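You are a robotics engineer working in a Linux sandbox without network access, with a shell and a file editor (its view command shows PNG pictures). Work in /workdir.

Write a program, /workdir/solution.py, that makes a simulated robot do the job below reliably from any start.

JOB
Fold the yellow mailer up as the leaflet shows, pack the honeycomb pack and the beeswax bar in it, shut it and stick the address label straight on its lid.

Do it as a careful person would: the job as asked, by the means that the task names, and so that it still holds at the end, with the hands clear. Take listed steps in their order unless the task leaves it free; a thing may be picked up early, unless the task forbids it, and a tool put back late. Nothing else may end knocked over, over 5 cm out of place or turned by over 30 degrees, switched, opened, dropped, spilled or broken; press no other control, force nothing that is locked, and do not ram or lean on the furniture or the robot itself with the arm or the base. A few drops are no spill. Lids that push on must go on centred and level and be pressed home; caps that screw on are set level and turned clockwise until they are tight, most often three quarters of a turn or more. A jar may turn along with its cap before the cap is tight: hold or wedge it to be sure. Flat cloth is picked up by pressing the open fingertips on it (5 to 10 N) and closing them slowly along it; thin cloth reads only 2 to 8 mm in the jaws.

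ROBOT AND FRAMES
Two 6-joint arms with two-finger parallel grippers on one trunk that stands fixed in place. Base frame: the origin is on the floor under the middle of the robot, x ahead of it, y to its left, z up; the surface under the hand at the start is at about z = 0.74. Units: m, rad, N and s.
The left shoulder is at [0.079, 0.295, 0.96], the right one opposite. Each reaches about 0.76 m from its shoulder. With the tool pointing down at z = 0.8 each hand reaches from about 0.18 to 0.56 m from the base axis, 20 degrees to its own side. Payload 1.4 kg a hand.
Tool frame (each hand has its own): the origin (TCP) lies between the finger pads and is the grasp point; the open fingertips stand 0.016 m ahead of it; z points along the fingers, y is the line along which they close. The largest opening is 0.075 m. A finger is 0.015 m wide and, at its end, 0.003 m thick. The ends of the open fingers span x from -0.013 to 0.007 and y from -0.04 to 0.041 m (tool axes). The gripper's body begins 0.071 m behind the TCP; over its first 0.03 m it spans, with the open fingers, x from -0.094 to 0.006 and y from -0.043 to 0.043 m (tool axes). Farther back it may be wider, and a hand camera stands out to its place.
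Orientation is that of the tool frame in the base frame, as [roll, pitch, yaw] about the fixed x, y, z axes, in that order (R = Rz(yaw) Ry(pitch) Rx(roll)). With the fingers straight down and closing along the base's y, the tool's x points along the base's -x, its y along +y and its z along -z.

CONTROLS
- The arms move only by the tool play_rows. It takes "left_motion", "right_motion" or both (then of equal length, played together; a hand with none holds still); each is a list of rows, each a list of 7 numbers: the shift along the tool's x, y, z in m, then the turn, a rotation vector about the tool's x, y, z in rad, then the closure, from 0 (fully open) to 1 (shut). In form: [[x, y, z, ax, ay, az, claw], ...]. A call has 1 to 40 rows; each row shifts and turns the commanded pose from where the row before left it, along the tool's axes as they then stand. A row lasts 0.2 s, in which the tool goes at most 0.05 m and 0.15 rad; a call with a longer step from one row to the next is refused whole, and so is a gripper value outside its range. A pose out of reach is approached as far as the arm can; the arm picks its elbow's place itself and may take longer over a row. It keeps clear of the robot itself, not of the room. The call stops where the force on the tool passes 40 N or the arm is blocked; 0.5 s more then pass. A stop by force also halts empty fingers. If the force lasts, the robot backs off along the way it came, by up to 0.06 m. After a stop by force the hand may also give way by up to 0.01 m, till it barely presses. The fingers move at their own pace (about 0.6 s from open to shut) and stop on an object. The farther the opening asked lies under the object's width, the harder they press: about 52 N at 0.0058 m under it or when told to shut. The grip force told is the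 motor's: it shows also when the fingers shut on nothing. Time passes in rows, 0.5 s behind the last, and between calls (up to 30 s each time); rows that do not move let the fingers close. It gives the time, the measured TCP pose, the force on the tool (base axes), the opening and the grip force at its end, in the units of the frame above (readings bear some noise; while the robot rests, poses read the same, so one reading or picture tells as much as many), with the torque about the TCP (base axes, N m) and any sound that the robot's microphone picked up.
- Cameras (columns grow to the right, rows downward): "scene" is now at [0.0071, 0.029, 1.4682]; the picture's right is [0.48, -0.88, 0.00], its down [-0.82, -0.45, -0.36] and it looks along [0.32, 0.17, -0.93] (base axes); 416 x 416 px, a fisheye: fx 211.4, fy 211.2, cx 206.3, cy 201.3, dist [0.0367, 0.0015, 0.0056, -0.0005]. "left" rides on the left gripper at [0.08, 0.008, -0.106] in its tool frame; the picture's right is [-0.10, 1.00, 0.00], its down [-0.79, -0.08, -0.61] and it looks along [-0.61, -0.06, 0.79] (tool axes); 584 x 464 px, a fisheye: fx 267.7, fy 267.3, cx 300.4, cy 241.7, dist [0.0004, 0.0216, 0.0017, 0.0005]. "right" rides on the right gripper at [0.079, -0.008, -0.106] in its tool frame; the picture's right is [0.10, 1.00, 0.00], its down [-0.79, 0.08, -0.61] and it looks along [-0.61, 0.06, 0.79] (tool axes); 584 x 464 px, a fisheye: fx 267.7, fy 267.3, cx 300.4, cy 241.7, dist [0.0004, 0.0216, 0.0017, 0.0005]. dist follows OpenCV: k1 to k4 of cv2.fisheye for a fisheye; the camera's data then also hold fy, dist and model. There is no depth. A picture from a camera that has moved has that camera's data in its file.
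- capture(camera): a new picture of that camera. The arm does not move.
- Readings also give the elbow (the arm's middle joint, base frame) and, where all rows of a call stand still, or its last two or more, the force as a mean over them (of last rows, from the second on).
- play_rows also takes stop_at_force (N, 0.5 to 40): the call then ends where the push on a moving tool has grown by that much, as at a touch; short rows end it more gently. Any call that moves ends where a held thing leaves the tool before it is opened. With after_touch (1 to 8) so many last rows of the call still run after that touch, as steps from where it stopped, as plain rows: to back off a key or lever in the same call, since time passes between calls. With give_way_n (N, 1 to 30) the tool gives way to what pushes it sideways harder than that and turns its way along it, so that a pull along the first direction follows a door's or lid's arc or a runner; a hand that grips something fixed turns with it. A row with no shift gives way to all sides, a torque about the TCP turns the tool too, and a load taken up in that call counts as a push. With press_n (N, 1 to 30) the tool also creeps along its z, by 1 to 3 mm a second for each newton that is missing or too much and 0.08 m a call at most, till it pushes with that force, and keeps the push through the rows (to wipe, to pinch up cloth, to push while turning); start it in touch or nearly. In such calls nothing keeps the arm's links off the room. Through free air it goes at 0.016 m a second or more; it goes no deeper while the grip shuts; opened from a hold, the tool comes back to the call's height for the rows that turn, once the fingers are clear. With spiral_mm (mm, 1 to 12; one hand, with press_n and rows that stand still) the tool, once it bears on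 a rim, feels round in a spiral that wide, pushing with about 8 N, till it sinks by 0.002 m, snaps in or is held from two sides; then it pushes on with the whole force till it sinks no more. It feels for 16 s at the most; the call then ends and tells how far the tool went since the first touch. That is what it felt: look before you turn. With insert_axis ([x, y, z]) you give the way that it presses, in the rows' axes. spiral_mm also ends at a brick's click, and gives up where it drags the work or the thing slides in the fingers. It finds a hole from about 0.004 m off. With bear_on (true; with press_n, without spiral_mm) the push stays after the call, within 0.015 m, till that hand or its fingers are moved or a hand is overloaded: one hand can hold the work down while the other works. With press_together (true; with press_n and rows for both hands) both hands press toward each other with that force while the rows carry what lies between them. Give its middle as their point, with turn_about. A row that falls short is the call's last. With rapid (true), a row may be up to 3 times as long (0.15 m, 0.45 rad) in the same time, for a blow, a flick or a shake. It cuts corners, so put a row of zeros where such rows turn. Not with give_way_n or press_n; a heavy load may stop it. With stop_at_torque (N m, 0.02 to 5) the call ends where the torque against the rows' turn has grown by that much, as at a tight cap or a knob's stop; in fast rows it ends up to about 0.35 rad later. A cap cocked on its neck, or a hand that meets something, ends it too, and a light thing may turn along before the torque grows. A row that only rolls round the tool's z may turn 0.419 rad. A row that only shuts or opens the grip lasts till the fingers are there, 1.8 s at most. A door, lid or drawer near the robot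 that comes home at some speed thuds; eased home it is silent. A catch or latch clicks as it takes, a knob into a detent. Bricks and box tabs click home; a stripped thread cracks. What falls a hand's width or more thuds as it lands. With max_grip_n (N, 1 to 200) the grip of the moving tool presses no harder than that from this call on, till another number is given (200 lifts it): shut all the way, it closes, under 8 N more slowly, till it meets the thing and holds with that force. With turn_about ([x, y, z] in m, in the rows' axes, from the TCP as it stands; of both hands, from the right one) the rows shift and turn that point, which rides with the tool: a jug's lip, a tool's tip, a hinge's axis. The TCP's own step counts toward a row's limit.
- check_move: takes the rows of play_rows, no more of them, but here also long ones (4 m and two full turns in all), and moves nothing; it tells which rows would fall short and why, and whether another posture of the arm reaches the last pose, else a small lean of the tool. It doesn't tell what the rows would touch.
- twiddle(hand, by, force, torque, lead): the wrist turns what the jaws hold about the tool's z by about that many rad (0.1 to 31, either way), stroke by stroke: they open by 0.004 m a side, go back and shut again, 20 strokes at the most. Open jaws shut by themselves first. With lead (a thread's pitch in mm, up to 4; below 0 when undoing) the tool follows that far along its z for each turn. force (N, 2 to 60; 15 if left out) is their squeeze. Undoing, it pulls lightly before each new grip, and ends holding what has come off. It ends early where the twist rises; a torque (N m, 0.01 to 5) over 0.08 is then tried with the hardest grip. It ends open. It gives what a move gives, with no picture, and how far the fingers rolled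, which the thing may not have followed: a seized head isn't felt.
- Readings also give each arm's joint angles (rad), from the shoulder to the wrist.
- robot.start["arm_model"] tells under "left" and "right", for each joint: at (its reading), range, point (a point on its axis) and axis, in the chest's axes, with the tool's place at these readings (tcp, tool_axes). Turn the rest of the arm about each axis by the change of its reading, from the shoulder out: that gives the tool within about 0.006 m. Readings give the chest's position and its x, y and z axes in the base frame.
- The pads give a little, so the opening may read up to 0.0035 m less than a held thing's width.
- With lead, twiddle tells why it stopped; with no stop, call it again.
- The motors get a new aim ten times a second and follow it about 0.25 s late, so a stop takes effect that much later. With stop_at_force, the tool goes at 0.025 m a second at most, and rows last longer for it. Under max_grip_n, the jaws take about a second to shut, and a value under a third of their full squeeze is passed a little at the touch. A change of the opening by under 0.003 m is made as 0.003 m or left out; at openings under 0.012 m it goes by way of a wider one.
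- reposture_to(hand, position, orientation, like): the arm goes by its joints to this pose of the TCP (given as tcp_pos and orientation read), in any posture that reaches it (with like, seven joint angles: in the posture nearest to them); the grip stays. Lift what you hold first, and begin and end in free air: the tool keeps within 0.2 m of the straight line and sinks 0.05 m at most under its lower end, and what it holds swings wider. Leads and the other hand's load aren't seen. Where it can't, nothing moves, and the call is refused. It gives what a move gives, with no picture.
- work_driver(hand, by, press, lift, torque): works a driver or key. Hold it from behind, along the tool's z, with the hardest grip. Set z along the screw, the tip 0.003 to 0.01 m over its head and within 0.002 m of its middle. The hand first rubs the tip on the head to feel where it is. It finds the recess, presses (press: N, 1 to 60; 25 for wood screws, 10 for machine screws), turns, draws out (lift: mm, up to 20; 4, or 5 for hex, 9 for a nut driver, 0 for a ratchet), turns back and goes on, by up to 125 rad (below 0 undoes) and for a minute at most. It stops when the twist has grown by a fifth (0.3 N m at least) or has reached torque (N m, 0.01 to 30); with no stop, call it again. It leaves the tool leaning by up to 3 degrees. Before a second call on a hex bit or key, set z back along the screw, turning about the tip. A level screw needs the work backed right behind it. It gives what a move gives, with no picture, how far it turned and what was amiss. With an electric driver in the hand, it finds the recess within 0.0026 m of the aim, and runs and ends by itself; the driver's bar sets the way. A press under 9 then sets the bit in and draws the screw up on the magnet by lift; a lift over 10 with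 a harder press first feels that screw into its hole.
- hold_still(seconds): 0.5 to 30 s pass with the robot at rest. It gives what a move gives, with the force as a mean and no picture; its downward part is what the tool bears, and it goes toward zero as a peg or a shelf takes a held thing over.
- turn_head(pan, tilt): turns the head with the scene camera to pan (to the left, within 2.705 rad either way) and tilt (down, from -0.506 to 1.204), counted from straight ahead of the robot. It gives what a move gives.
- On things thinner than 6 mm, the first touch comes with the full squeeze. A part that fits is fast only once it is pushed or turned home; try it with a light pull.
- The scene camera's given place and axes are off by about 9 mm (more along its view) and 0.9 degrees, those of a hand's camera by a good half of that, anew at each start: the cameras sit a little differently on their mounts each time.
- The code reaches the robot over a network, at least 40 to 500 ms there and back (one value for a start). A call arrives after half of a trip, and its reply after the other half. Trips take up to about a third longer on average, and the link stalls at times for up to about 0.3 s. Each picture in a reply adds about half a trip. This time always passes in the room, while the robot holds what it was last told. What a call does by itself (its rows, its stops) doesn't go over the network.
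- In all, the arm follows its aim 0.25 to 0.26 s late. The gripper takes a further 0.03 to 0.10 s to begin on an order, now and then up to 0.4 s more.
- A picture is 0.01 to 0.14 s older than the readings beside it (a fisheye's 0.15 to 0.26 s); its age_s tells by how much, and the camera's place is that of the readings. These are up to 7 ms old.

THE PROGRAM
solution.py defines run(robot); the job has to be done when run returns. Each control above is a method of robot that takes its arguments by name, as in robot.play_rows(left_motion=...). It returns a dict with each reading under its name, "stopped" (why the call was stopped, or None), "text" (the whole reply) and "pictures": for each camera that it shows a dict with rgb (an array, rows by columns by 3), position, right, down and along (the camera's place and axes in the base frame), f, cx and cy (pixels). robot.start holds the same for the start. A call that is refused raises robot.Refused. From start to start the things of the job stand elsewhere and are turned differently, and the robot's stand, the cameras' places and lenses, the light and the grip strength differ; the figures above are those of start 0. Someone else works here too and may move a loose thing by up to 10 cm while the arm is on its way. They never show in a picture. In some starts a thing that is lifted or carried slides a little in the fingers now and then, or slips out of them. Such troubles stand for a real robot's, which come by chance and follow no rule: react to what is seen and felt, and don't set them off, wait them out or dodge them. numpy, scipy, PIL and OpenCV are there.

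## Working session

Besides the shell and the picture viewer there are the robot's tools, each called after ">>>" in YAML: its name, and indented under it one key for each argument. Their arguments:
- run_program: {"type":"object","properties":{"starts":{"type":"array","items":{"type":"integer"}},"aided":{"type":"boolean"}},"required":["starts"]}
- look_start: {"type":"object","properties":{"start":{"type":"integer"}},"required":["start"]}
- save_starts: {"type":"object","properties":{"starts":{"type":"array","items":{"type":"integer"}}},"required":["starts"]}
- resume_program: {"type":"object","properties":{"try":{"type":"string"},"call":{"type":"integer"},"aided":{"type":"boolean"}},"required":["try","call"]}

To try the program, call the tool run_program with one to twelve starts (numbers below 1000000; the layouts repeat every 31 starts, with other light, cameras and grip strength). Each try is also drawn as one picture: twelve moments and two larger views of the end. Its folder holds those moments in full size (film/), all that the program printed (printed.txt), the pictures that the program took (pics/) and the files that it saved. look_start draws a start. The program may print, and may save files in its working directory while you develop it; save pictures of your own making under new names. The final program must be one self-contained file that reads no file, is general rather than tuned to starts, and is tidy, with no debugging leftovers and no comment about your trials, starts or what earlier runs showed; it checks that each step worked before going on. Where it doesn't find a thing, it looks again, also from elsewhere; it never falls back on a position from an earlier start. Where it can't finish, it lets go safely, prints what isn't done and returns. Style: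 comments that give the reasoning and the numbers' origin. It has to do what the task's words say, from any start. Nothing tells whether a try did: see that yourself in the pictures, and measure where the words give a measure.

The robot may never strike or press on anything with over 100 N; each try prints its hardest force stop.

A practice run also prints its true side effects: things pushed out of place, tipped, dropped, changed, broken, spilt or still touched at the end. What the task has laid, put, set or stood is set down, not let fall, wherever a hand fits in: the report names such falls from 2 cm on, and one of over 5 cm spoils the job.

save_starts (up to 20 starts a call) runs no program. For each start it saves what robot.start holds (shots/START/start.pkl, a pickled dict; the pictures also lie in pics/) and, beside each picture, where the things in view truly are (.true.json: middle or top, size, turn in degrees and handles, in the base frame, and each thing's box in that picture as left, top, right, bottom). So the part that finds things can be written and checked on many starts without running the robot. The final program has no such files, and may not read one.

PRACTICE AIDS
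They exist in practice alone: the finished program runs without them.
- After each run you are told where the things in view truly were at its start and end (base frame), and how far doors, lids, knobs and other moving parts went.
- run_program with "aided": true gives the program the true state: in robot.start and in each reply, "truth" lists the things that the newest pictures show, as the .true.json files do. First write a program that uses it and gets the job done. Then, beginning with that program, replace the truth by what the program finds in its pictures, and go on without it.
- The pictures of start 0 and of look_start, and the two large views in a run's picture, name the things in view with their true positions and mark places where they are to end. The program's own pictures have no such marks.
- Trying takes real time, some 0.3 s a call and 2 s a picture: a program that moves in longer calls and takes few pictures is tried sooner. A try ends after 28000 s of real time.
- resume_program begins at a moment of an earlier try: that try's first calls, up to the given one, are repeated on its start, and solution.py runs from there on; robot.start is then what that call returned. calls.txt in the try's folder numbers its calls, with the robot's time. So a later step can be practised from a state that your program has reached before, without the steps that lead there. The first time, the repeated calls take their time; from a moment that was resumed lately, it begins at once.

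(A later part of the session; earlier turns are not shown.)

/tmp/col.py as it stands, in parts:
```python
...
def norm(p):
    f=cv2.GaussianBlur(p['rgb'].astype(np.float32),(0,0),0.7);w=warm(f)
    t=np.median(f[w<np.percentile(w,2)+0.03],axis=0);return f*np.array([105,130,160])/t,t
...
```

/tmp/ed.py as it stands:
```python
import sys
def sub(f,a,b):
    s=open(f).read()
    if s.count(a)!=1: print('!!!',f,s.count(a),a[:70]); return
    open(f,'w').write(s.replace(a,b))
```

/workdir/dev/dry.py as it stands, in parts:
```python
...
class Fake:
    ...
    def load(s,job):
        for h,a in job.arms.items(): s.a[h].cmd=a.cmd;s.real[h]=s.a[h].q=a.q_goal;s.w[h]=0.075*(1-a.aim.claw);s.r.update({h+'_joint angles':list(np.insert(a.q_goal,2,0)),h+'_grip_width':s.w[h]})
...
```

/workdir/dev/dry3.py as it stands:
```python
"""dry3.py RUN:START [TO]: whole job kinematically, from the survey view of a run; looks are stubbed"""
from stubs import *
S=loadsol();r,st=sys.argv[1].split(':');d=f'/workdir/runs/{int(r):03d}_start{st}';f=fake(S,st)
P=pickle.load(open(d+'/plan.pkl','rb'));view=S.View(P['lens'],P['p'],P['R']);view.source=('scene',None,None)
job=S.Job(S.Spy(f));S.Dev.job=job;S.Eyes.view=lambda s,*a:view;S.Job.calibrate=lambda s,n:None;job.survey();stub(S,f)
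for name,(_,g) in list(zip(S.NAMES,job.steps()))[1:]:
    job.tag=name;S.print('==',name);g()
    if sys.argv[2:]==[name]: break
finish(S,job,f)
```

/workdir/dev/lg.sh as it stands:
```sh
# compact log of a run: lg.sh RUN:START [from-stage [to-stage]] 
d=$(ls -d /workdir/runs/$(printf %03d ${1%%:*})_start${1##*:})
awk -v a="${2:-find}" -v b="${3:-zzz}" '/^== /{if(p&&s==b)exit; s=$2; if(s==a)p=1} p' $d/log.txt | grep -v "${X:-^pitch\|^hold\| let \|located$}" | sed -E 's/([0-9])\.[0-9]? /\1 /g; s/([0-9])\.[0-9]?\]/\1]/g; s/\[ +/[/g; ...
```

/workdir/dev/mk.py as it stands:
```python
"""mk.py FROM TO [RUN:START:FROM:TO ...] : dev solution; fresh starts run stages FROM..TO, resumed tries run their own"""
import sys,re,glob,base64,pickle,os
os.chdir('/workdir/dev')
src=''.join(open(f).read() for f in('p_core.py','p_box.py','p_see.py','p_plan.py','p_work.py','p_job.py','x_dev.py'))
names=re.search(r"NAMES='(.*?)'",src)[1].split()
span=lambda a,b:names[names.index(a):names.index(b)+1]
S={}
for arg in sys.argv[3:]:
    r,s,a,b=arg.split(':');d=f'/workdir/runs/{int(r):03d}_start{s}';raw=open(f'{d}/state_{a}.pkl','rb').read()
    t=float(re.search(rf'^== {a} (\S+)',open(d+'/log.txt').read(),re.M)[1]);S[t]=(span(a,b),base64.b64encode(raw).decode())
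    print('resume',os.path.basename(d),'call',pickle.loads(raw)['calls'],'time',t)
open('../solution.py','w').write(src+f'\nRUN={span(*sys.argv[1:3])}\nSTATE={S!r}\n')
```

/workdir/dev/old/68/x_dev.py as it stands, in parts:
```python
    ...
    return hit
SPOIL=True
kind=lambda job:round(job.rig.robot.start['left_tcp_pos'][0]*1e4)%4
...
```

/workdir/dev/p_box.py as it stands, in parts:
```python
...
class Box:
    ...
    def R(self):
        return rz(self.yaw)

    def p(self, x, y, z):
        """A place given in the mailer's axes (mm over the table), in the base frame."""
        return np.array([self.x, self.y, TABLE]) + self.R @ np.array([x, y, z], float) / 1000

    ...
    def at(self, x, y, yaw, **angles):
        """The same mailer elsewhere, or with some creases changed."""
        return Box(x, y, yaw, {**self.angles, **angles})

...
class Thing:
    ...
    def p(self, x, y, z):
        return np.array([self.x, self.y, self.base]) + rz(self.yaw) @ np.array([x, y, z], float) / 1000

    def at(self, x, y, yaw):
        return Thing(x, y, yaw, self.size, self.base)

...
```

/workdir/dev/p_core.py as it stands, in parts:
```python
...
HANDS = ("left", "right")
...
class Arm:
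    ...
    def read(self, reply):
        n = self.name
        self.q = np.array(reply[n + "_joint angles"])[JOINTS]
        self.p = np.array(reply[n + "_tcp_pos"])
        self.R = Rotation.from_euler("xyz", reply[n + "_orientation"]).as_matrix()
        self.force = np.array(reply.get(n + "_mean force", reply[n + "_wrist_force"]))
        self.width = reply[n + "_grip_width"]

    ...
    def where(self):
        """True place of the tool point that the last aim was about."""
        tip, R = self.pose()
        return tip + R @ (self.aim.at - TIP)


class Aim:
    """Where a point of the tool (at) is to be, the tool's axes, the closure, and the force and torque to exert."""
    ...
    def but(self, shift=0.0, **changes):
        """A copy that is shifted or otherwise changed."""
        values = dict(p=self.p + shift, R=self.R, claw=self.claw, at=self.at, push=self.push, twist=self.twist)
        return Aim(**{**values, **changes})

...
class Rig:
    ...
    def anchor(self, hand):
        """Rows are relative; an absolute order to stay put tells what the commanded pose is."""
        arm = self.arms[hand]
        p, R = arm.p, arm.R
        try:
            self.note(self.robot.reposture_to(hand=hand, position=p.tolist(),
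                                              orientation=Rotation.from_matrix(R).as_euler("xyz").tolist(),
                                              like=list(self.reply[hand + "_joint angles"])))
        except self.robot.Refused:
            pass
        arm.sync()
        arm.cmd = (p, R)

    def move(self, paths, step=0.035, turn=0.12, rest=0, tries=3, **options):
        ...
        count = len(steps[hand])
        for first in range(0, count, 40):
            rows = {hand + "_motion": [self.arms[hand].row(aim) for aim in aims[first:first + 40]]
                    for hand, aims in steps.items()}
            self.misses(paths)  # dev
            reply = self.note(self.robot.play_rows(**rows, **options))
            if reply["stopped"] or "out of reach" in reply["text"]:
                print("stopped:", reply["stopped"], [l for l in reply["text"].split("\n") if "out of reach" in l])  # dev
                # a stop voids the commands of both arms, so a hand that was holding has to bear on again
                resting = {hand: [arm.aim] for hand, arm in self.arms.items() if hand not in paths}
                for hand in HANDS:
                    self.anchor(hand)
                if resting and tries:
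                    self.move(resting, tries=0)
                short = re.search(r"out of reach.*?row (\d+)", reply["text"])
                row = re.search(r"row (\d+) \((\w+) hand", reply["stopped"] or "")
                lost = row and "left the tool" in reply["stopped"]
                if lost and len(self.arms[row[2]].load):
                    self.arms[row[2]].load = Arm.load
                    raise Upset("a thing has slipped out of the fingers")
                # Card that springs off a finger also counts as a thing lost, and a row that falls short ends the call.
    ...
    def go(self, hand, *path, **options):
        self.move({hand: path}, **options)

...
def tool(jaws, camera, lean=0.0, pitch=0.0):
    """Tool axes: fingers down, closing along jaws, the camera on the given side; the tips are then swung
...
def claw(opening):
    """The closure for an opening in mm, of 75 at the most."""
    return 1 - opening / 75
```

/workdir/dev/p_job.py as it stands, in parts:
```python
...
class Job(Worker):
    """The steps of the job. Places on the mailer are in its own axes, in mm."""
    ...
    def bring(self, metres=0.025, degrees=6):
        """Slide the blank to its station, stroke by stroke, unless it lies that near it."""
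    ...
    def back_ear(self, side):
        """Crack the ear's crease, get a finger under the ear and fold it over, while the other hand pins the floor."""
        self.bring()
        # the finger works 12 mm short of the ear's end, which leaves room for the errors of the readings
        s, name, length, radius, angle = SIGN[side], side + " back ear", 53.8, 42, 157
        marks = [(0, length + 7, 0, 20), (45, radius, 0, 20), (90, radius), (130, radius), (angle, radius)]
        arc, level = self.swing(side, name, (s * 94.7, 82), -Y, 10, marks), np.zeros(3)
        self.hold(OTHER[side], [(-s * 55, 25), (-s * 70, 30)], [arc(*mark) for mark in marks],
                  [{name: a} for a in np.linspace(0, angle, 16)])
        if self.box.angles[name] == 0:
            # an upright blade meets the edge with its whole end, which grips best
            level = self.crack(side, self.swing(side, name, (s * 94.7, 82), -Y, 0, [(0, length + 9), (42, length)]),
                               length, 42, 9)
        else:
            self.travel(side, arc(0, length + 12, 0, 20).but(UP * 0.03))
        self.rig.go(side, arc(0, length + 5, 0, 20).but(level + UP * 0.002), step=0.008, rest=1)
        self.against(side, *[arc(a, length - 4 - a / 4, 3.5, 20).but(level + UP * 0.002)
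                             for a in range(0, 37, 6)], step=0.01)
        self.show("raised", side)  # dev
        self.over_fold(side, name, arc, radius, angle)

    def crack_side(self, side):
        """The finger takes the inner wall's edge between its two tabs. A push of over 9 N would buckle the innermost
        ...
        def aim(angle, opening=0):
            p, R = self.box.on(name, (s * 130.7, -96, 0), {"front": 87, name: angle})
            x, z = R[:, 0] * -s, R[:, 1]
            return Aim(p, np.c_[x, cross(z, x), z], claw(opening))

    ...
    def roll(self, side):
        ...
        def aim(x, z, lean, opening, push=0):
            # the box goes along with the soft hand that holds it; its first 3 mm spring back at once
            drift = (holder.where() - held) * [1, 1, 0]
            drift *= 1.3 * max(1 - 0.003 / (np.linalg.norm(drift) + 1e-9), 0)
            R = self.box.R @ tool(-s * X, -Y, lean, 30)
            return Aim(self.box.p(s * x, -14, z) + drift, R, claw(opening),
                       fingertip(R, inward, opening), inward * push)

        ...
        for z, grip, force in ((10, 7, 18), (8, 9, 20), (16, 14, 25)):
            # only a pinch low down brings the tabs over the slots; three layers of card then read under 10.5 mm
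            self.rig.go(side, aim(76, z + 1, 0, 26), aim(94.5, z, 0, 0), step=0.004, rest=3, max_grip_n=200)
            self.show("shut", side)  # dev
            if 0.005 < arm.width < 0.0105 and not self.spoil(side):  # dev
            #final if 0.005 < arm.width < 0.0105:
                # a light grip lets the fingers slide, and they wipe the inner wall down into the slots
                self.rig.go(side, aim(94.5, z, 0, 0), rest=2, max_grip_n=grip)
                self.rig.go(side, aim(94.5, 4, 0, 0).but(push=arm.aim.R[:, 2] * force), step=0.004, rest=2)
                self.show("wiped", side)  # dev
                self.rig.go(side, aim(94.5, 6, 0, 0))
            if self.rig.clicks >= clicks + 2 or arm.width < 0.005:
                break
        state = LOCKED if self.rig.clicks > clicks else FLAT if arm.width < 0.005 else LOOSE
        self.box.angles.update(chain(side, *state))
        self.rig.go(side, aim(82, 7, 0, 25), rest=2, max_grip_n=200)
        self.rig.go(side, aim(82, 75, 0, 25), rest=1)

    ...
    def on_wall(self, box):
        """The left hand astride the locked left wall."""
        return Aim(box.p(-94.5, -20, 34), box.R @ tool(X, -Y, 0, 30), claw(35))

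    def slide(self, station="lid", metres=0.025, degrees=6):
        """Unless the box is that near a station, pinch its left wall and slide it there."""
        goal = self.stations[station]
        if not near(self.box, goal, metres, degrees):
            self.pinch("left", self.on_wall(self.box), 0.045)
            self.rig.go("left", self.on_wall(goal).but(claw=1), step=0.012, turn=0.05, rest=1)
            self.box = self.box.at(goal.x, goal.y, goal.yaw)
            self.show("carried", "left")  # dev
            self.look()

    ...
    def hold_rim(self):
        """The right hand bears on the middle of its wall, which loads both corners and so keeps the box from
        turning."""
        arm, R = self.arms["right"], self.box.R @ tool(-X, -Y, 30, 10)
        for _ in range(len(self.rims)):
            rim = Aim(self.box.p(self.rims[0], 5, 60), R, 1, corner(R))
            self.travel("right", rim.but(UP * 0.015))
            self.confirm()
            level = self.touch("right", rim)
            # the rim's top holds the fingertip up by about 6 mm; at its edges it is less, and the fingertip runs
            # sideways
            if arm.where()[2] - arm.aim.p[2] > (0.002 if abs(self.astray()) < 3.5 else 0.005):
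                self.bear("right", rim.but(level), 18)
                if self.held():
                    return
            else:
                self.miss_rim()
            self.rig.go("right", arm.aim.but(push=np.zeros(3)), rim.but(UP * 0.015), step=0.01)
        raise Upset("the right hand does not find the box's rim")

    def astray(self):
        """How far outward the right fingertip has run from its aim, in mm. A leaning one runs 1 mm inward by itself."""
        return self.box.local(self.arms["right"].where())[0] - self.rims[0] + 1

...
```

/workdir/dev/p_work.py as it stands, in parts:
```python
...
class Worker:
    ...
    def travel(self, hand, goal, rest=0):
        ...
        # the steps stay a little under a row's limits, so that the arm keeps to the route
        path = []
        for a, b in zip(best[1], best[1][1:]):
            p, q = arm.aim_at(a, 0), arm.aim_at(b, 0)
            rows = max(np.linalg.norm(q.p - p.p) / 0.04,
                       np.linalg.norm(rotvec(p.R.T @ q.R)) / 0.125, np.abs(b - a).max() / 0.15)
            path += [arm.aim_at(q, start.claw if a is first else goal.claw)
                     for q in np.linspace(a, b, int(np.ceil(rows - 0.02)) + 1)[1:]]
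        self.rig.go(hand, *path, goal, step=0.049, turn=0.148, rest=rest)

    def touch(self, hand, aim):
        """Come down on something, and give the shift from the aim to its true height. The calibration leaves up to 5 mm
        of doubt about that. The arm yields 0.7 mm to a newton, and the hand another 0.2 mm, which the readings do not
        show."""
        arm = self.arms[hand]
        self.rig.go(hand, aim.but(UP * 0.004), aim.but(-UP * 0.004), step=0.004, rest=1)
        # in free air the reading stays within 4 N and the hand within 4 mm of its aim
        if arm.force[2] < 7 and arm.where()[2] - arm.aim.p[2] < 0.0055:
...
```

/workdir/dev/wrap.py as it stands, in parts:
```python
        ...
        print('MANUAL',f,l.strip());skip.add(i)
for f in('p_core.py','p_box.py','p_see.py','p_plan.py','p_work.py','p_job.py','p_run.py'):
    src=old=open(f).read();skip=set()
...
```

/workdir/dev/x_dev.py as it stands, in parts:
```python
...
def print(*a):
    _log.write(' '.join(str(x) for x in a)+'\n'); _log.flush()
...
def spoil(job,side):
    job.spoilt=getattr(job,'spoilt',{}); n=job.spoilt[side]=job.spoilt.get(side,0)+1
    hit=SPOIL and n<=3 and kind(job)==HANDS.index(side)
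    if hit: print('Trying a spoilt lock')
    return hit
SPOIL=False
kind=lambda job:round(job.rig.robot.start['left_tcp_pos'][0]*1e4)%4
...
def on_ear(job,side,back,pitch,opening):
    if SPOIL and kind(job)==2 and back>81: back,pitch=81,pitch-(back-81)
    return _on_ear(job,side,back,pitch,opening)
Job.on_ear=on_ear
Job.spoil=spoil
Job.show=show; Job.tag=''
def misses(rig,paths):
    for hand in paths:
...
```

```bash
cd /workdir/dev; python3 - <<'E'
exec(open('/tmp/ed.py').read())
sub('p_core.py','''                # a stop voids the commands of both arms, so a hand that was holding has to bear on again
                resting = {hand: [arm.aim] for hand, arm in self.arms.items() if hand not in paths}
                for hand in HANDS:
                    self.anchor(hand)
''','''                # Unlike a row that falls short, a stop voids the commands of both arms, so a hand that was holding has
                # to bear on again.
                resting = {hand: [arm.aim] for hand, arm in self.arms.items() if hand not in paths and reply["stopped"]}
                for hand in (*paths, *resting):
                    self.anchor(hand)
''')
sub('p_core.py','''        except self.robot.Refused:
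            pass
''','''        except self.robot.Refused:
            print("anchor refused", hand)  # dev
            pass
''')
sub('p_work.py','''        self.rig.go(hand, *path, goal, step=0.049, turn=0.148, rest=rest)
''','''        self.rig.go(hand, *path, goal, step=0.049, turn=0.148, rest=rest)
        # In free air the hand rests within 6 mm of its aim. If it does not, the rows start from another pose than is
        # thought, which would put all later ones off.
        print("lag", round(np.linalg.norm(arm.where() - goal.p) * 1000, 1))  # dev
        if np.linalg.norm(arm.where() - goal.p) > 0.009:
            print("Trying to sync", hand)  # dev
            self.rig.anchor(hand)
            self.rig.go(hand, goal, rest=rest)
''')
sub('p_job.py','''                self.rig.go(side, aim(94.5, 4, 0, 0).but(push=arm.aim.R[:, 2] * force), step=0.004, rest=2)
''','''                # if they jam instead, the force stops the call, and the next round takes a new grip
                with contextlib.suppress(Upset):
                    self.rig.go(side, aim(94.5, 4, 0, 0).but(push=arm.aim.R[:, 2] * force), step=0.004, rest=2)
''')
sub('p_job.py','''        self.bring()
        self.crack_side("left")
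''','''        # once this side has been rolled and has sprung open, too little lies flat for two fingertips
        if self.box.angles["left outer"]:
            self.slide("flat", *[(0.025, 6), (0.0, 0)][self.force_slide()])  # dev
            #final self.slide("flat")
        else:
            self.bring()
        self.crack_side("left")
''')
sub('p_job.py','''        """The left hand astride the locked left wall."""
        return Aim(''','''        """The left hand astride the left wall if that is locked, else astride the front wall."""
        if self.box.angles["left inner"] < 90:
            return Aim(box.p(-15, -56, 42), box.R @ tool(Y, -X, 5, 10), claw(35))
        return Aim(''')
sub('p_job.py','''pinch its left wall and slide it there''','''pinch a wall and slide it there''')
sub('p_job.py','''        for _ in range(len(self.rims)):
            rim = Aim''','''        for k in range(2 * len(self.rims)):
            rim = Aim''')
sub('p_job.py','''            # the rim's top holds the fingertip up by about 6 mm; at its edges it is less, and the fingertip runs
            # sideways
            if arm.where()[2] - arm.aim.p[2] > (0.002 if abs(self.astray()) < 3.5 else 0.005):
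''','''            # The rim's top holds the fingertip up by about 6 mm; at its edges it is less, and the fingertip runs
            # sideways. Friction in the joints can blur that, so in a second round each place is tried under load.
            if k >= len(self.rims) or arm.where()[2] - arm.aim.p[2] > (0.002 if abs(self.astray()) < 3.5 else 0.005):
''')
sub('x_dev.py','''Job.spoil=spoil
''','''Job.spoil=spoil
Job.force_slide=lambda job:int(SPOIL)
''')
E
grep -n "def hold_rim" -A22 p_job.py | head -5; sed -n '/def lead/,$p' p_job.py
```

```text
726:    def hold_rim(self):
727-        """The right hand bears on the middle of its wall, which loads both corners and so keeps the box from
728-        turning."""
729-        arm, R = self.arms["right"], self.box.R @ tool(-X, -Y, 30, 10)
730-        for k in range(2 * len(self.rims)):
    def lead(self, place, *stages, until=180):
        """The fingertip sticks to the flap by friction, so its place sets both creases, as long as neither is eased.
        The arm is soft, so after each stage the aims are shifted by what the hand has missed. It ends early at a flap's
        angle (until)."""
        arm, back, bias = self.arms["left"], self.box.R @ Y, 0.0
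        self.rig.go("left", self.on_tuck(place, *self.resting(), 12), rest=1)
        for stage in ([(*self.resting(), 1), *stages[0]], *stages[1:]):
            aims = [self.on_tuck(place, *angles) for angles in stage]
            self.rig.go("left", *[aim.but(back * bias) for aim in aims], step=0.008)
            self.show(f"lead {stage[-1]} {bias * 1000:.0f} felt {self.felt():.0f}", "left", "right")  # dev
            self.most = {name: max(self.most[name], angle) for name, angle in zip(("lid", "tuck"), stage[-1])}
            if self.felt() >= until:
                return
            # with no flap to bear on, the push carries the finger on
            missed = (aims[-1].p - arm.where()) @ back
            if missed + bias < -0.014 or not self.held():
                self.leave_tuck(place)
                raise Upset("a finger has slipped off the box")
            bias = np.clip(bias + 0.6 * missed, -0.02, 0.02)

    def leave_tuck(self, place):
        """Out to the front first and then up, in case the finger has got under the flap."""
        aim, z = self.on_tuck(place, 0, 0, 1), self.box.local(self.arms["left"].where())[2]
        self.rig.go("left", *[aim.but(p=self.box.p(place[0], *at))
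                              for at in ((-92, max(z, 75)), (-92, 165), (-50, 195))], step=0.02, rest=1)
        self.box.angles.update(zip(("lid", "tuck"), self.resting()))

    def soften(self, place):
        """A finger would slip against new creases. So first the flap is folded farther, and then the lid, with the flap
        outside."""
        if self.most["tuck"] < 100:
            # from about 112 degrees on, the finger would slide off the flap's end
            self.lead(place, [(6, 45, 0.1), (13, 50), (18, 62), (23, 78), (26, 85)],
                      [(27, 92)], [(28, 99)], [(29, 105)], [(30, 110)], until=101)
            self.most["tuck"] = np.clip(self.felt(), 101, 110)
            self.rig.wait(2)
            # the way back keeps in front of the flap's end, in case that has sprung past the finger
            eased = self.on_tuck(place, 27, 80, 2)
            self.rig.go("left", eased, *[eased.but(p=self.box.p(place[0], *at))
                                         for at in ((-50, 175), (-45, 215))], step=0.015)
        if self.most["lid"] < 80:
            lid, shut = self.resting()[0], lambda lid, force=0, off=0: self.on_top(place, lid, 88, 0, force, off + 3, 0)
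            behind = shut(lid, 0, 18)
            self.rig.go("left", behind.but(p=self.box.p(place[0], 45, 225)), rest=2)
            self.rig.go("left", behind.but(UP * 0.04), behind, shut(lid, 0, 4), step=0.012)
            for angles in np.linspace(lid + 5, 85, 12).reshape(4, 3):
                if not self.held():
                    self.rig.go("left", shut(max(angles[0] - 30, lid), 0, 30), step=0.02)
                    raise Upset("a finger has slipped off the box")
                self.rig.go("left", *[shut(a, 2.3) for a in angles], step=0.012)
            self.show("soft", "left")  # dev
            self.rig.wait(6)
            # the soft arm stays 4 degrees short, and a fold that is held sets like a quick one that goes 9 degrees
            # farther
            self.most["lid"] = 90
            self.rig.go("left", *[shut(a) for a in np.linspace(78, 48, 4)], shut(48, 0, 45), step=0.02)
            self.rig.go("left", self.on_tuck(place, *self.resting(), 30))

    def close(self):
        """The flap's end passes inside the front wall if it is folded by over 103 degrees when the lid is at 63; 118
        leaves 14 mm."""
        if self.most["lid"] == 0:
            self.slide()
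        box = self.box
        self.hold_rim()
        places = itertools.product((15, 5, -5, -15, -25), (15, 25))
        marks = (*self.resting(), 14), (40, 110), (69, 119)
        place = self.room("left", but=PANELS).best(places, lambda place: [self.on_tuck(place, *at) for at in marks])
        print("close", place)  # dev
        self.travel("left", self.on_tuck(place, *self.resting(), 14))
        self.soften(place)
        lid = self.resting()[0]
        stages = (48, 68), (50, 80), (51, 92), (52, 105), (53, 113), (55, 117), (60, 118), (65, 119), (69, 119)
        self.lead(place, *[[(max(a, lid + 3), b)] for a, b in stages])
        # The jaws narrow till the back finger bears on the lid, so the flap's end is under the wall's rim even if the
        # front one has slid.
        last, R = self.arms["left"].aim, box.R @ tool(Y, -X, 12, place[1])
        self.rig.go("left", *[last.but(R=R, claw=claw(opening), at=fingertip(R, box.R @ -Y, opening))
                              for opening in np.linspace(68, 55, 5)], rest=1)
        self.show("cupped", "left")  # dev
        # the flap then springs against the wall's inside, and friction keeps it down
        stages = (78, 55, 55, 10), (80, 55, 61, 7), (82, 55, 67, 4), (84, 57, 72, 3)
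        self.rig.go("left", *[self.on_top(place, lid, radius, opening, 4, 0, lean)
                              for lid, radius, opening, lean in stages], step=0.008, rest=1)
        self.show("down", "left")  # dev
        self.stow("right")
        self.rig.go("left", self.on_top(place, 90, 60, 72), self.on_top(place, 90, 60, 72, 10), step=0.005, rest=10)
        self.show("home", "left")  # dev
        # a lid that is home gives way under the finger, which then feels 5 N at most; one that sits on something does
        # not
        blocked = self.arms["left"].force[2] > 12
        self.rig.go("left", self.on_top(place, 90, 60, 72), self.on_top(place, 90, 60, 72, 0, 25), step=0.01)
        # seen from above, a lid that has sprung up hides in the box's outline; the hand's camera sees it from the side
        self.most["lid"] = 98
        self.leave_tuck(place)
        shut = self.locate(self.eyes.view(), box.at(box.x, box.y, box.yaw, lid=90, tuck=90))[0]
        view, self.box = self.eyes.view("left"), box.at(shut.x, shut.y, shut.yaw)
        print("shut?", view.agreement(shut), view.agreement(self.box))  # dev
        if view.agreement(shut) < max(view.agreement(self.box), 0):
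            raise Upset("the lid has sprung up again")
        if blocked:
            raise Unfinished("something under the lid keeps it from shutting")
        self.box = shut

    # ---- the label

    def carry(self, goal):
        """The shut box is too wide for the jaws, so the hands squeeze it between their fingertips, low on its ends, and
        slide it."""
        box, paths = self.box, {}
        way = np.array([goal.x - box.x, goal.y - box.y, (goal.yaw - box.yaw + 180) % 360 - 180])
        poses = [box.at(*(way * part + [box.x, box.y, box.yaw])) for part in np.linspace(0, 1, 7)]
        places = [(poses[0], 125), *[(pose, 102) for pose in poses], (poses[-1], 125)]
        for hand, s in SIGN.items():
            turns = [tool(-s * X, -Y, lean, pitch) for lean in (30, 22) for pitch in (10, 20, 0, 30, 40, -10)]
            room = self.room(hand, beside=[], but=PANELS)
            paths[hand] = room.best([Aim(pose.p(s * x, 0, 20), pose.R @ R, 1) for pose, x in places] for R in turns)
            self.travel(hand, paths[hand][0])
        self.confirm()
        # the table holds each end back with about 1 N, which a squeeze of 5 N passes on by friction
        pushes = {hand: [b.but(push=pose.R @ X * -5 * SIGN[hand] + (b.p - a.p) / max(np.linalg.norm(b.p - a.p), 0.002))
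                         for pose, a, b in zip(poses, path[1:2] + path[1:], path[1:])] for hand, path in paths.items()}
        self.rig.move({hand: [path[1], *pushes[hand]] for hand, path in paths.items()}, step=0.01, turn=0.06, rest=1)
        self.box = poses[-1]
        self.show("turned", *HANDS)  # dev
        self.rig.move({hand: path[-2:] for hand, path in paths.items()}, step=0.015)

    def turn_box(self):
        """With the label's length pointing at the right shoulder, that wrist can lay it with the camera on either side,
        and the arms do not cross. 6 degrees short of that is the middle of the wrist's range."""
        lid = self.stations["lid"]
        ahead, left = (lid.p(0, 0, 0) - self.arms["right"].point[0])[:2]
        goal = lid.at(lid.x, lid.y, np.degrees(np.arctan2(left, ahead)) - 96)
        for _ in range(4):
            if not near(self.box, goal, 0.025, 7):
                with contextlib.suppress(Upset):
                    self.carry(goal)
                self.look()

    def on_label(self, label, way, y, z, tilt, opening=0):
        """The hand at a label's free end, pointing along it and down by tilt, one finger over the other."""
        return Aim(label.p(0, y, z), rz(label.yaw) @ tool(Y, way * X, 90 - tilt), claw(opening))

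    def address(self):
        """The label's place on the shut lid, as the leaflet shows it."""
        x, y, top = self.box.p(21, 0, 61)
        return Thing(x, y, self.box.yaw, THINGS["label"][0], top)

    def peel(self, deeper):
        """The label's end stands out over the feeder's bar: the lower finger goes under it and bends it up, and the
        hand draws it off upward. Gives the side that the camera is on."""
        arm, view = self.arms["right"], self.look()

        def path(label, way, tilt):
            s, c = np.sin(np.radians(tilt)), np.cos(np.radians(tilt))
            lower = lambda y, z, opening: self.on_label(label, way, y + s * opening / 2,
                                                        z + c * opening / 2, tilt, opening)
            # The lower fingertip passes 9 mm clear of the label's end, goes level under it, and then round the bar, 24
            # mm from that end.
            start = lower(-40 - (9 - 10 * c) / s, -10, 44)
            curl = np.r_[np.linspace((deeper - 31, -10, 44), (deeper - 29, 1, 28), 5),
                         np.linspace((deeper - 29, 1, 28), (-23, 11, 12), 5)[1:]]
            off = (-20, 14, 0), (-23, 28, 0), (-30, 50, 0), (-30, 90, 0)
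            return [start.but(-start.R[:, 2] * 0.04), start] + [lower(*at) for at in (*curl, *off)]

        feeder, label = self.find("feeder", view), self.find("label", view)
        label.yaw += 180 * (rz(label.yaw)[:2, 1] @ [feeder.x - label.x, feeder.y - label.y] < 0)
        way, tilt = self.room("right", but=["label", "feeder"]).best(
            ((way, tilt) for tilt in (45, 50, 40, 55, 35, 60, 65) for way in (1, -1)),
            lambda how: [path(label, *how)[k] for k in (0, 1, 2, 11, 14)]
            + [self.on_label(self.address(), how[0], -25, 10, 40)])
        print("peel", way, tilt)  # dev
        self.travel("right", path(label, way, tilt)[0], rest=2)
        seen = self.spot(self.eyes.view("right"), "label", 0.04)
        if seen is None or not near(seen, label, 0.015, 10, 180):
            raise Upset("the label is not where it was")
        seen.yaw = label.yaw + (seen.yaw - label.yaw + 90) % 180 - 90
        aims = path(seen, way, tilt)
        self.rig.go("right", *aims[:2], step=0.012, rest=1)
        self.rig.go("right", aims[2], step=0.005, rest=1)
        self.rig.go("right", *aims[3:11], rest=1)
        # jaws that snap shut would wrench at the part that still sticks
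        self.rig.go("right", aims[11], rest=5, max_grip_n=7)
        self.show("shut", "right")  # dev
        self.rig.go("right", *aims[12:], step=0.006, rest=1)
        self.show("peeled", "right")  # dev
        del self.things["label"]
        arm.load, self.origins["right"] = block(np.linspace(-25, 25, 6), (0,), np.linspace(20, 82, 7)) / 1000, aims[12]
        return way

    def lay(self, way):
        """The far end goes down first and sticks; the hand then lowers the rest, and the other hand pins it while the
        fingers leave."""
        arm, place, tilt = self.arms["right"], self.address(), 40
        # the label in the hand: its shift across, how far it stands out of the fingers, its turn and its droop
        held = np.array([0, 66, 0, 4.0])
        steep = lambda: held[1] * np.sin(np.radians(tilt + held[3])) * 0.97

        def grip(z, hover=0.0):
            # with the far end in its place and the fingers z over the lid; the label bends, which shortens it a little
            aim = self.on_label(place, way, 40 - np.sqrt(held[1] ** 2 - 1.15 * z * z), z + hover, tilt)
            normal = aim.R[:, 1] * np.sign(aim.R[2, 1])
            return aim.but(place.p(-held[0], 0, 0) - place.p(0, 0, 0), R=rot(normal * -np.radians(held[2])) @ aim.R)

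        def sheet(x):
            tip, R = arm.pose()
            normal = R[:, 1] * np.sign(R[2, 1])
            corners = block((-25, 25), (x[1] - 80, x[1]), (0, 0.2)) @ (rz(x[2]) @ rx(-x[3])).T + [x[0], 0, 0]
            return [tip + corners @ [cross(R[:, 2], normal), R[:, 2], normal] / 1000]

        self.travel("right", grip(steep(), 25))
        load, arm.load = arm.load, Arm.load
        turns = [self.box.R @ tool(rz(yaw) @ Y, rz(yaw) @ -X, 0, pitch)
                 for pitch in (30, 40, 50) for yaw in (0, -15, -30)]
        dab = self.room("left", beside=[grip(8).but(claw=claw(14))], but=PANELS).best(
            (Aim(place.p(0, 24, 0), R, 1, TIP + [0.006, 0, 0]) for R in turns),
            lambda aim: [aim, aim.but(-aim.R[:, 2] * 0.05)])
        arm.load = load
        self.travel("left", dab.but(-dab.R[:, 2] * 0.11 + self.box.R @ Y * 0.02, claw=0), rest=1)
        self.confirm()
        view = self.eyes.view("left")
        # a large turn is believed only if it explains the outline clearly better than a small one
        small, large = [view.fit(lambda x: sheet(held + x), [4, 5, turn, 3], "white", (25, 15, 8, 4, 2))
                        for turn in (2, 8)]
        change, _, found = large if large[2] > small[2] + 0.1 else small
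        held += change
        # The label was taken straight and by its middle, and the hands are known to each other only within 6 mm
        # and 3 degrees. So only what goes beyond that counts as a slide in the fingers.
        held[[0, 2]] -= np.clip(held[[0, 2]], [-6, -3], [6, 3])
        self.measured(view, sheet(held), held, found)  # dev
        arm.load = Arm.load
        if found < 0.3:
            raise Upset("the label is not in the hand")
        self.rig.go("right", grip(steep(), 15), grip(steep()), grip(25), grip(10), step=0.004, rest=1)
        self.show("laid", "right")  # dev
        self.rig.go("left", dab.but(-dab.R[:, 2] * 0.02), rest=1)
        self.press("left", dab, 12)
        free = arm.aim.but(arm.aim.R[:, 1] * np.sign(arm.aim.R[2, 1]) * 0.006, claw=claw(12))
        self.rig.go("right", free, rest=2)
        self.rig.go("right", free.but(self.box.R @ -Y * 0.04), step=0.004)
        self.show("back", "right")  # dev
        self.stow("right")
        # from the part that sticks outward, so that no blister is left
        for y in (10, -3, -15, -26, -35, 35):
            slack, spot = self.arms["left"].aim.but(push=np.zeros(3)), dab.but(p=place.p(0, y, 0))
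            self.rig.go("left", slack, slack.but(UP * 0.014), spot.but(UP * 0.012), step=0.012)
            self.press("left", spot, 10)

    def label(self):
        """Peel the label, lay it and look at it. After a miss, the finger tries deeper or less deep under its end."""
        way = None
        for deeper in (0, 3, -3, 6, 0):
            try:
                if not len(self.arms["right"].load):
                    way = self.peel(deeper)
                self.lay(way)
            except Upset as upset:
                print("Trying again:", upset)
                self.look()
                continue
            view = self.look()
            self.things["label"] = self.address()
            seen = self.spot(view, "label", 0.08)
            if seen and near(seen, self.address(), 0.02, 6, 180):
                return
            raise Unfinished("the label does not lie straight in its place")
        raise Unfinished("the label could not be taken")
```

```bash
cd /workdir/dev; python3 - <<'E'
exec(open('/tmp/ed.py').read())
sub('p_job.py','''            self.slide("flat", *[(0.025, 6), (0.0, 0)][self.force_slide()])  # dev
            #final self.slide("flat")
''','''            self.force_slide()  # dev
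            self.slide("flat")
''')
sub('p_job.py','''        for k in range(2 * len(self.rims)):
''','''        for k in range(self.first_rim(), 2 * len(self.rims)):  # dev
        #final for k in range(2 * len(self.rims)):
''')
sub('x_dev.py','''Job.force_slide=lambda job:int(SPOIL)
''','''def force_slide(job):
    if SPOIL and 'x' not in job.stations:
        f=job.stations['flat'];s=(-1)**(kind(job)//2);job.stations['x']=f.at(f.x+0.03*s,f.y+0.05,f.yaw+10*s);print('Trying a displaced box');job.slide('x')
def first_rim(job):
    if SPOIL and kind(job)%2 and not hasattr(job,'rimmed'):
        job.rimmed=1;job.rims=[[86.5,90.5,102.5,98.5,94.5],[106.5,102.5,90.5,98.5,94.5]][kind(job)//2];print('Trying bad rims');return 5
    return 0
Job.force_slide=force_slide;Job.first_rim=first_rim
''')
sub('x_dev.py','hit=SPOIL and n<=3 and kind(job)==HANDS.index(side)',"hit=SPOIL and n<=3 and kind(job)%2==0 and side=='left'")
sub('x_dev.py','if SPOIL and kind(job)==2 and back>81','if 0 and SPOIL and kind(job)==2 and back>81')
sub('x_dev.py','SPOIL=False','SPOIL=True')
sub('lg.sh','^pitch\\|^hold','^lag\\|^pitch\\|^hold')
E
python3 mk.py find label; time python3 dry3.py 072:1022 2>&1 | tail -8 | cut -c1-900
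```

```text
time 1040 calls 393
hands/trunk :100/100 bring:100/51 rbe:40/100 front:40/38 lfe:43/100 lbe:43/100 rfe:37/100 lr:39/77 rr:45/52 seat:100/47 pack:100/59 wings:80/100 tuck:100/59 close:34/100 turn:100/45 label:28/53
stations [((0.395), (-0.03)), ((0.395), (-0.005)), ((0.39), ; == bring; grip (0, -1); == rbe; == front; == lfe; == lbe; == rfe; tight left 0.7; == lr; Trying a spoilt lock; Trying a spoilt lock; Trying a spoilt lock; RETRY None {'back': 90.0, 'left outer': 52, 'left top': 42, 'left inner': 66}; Trying a displaced box; == rr; == seat; == pack; grip (40, -1); grip (40, -1); == wings; == tuck; == close; == turn; == label; 
real	1m18.370s
user	1m18.336s
sys	0m0.183s
```

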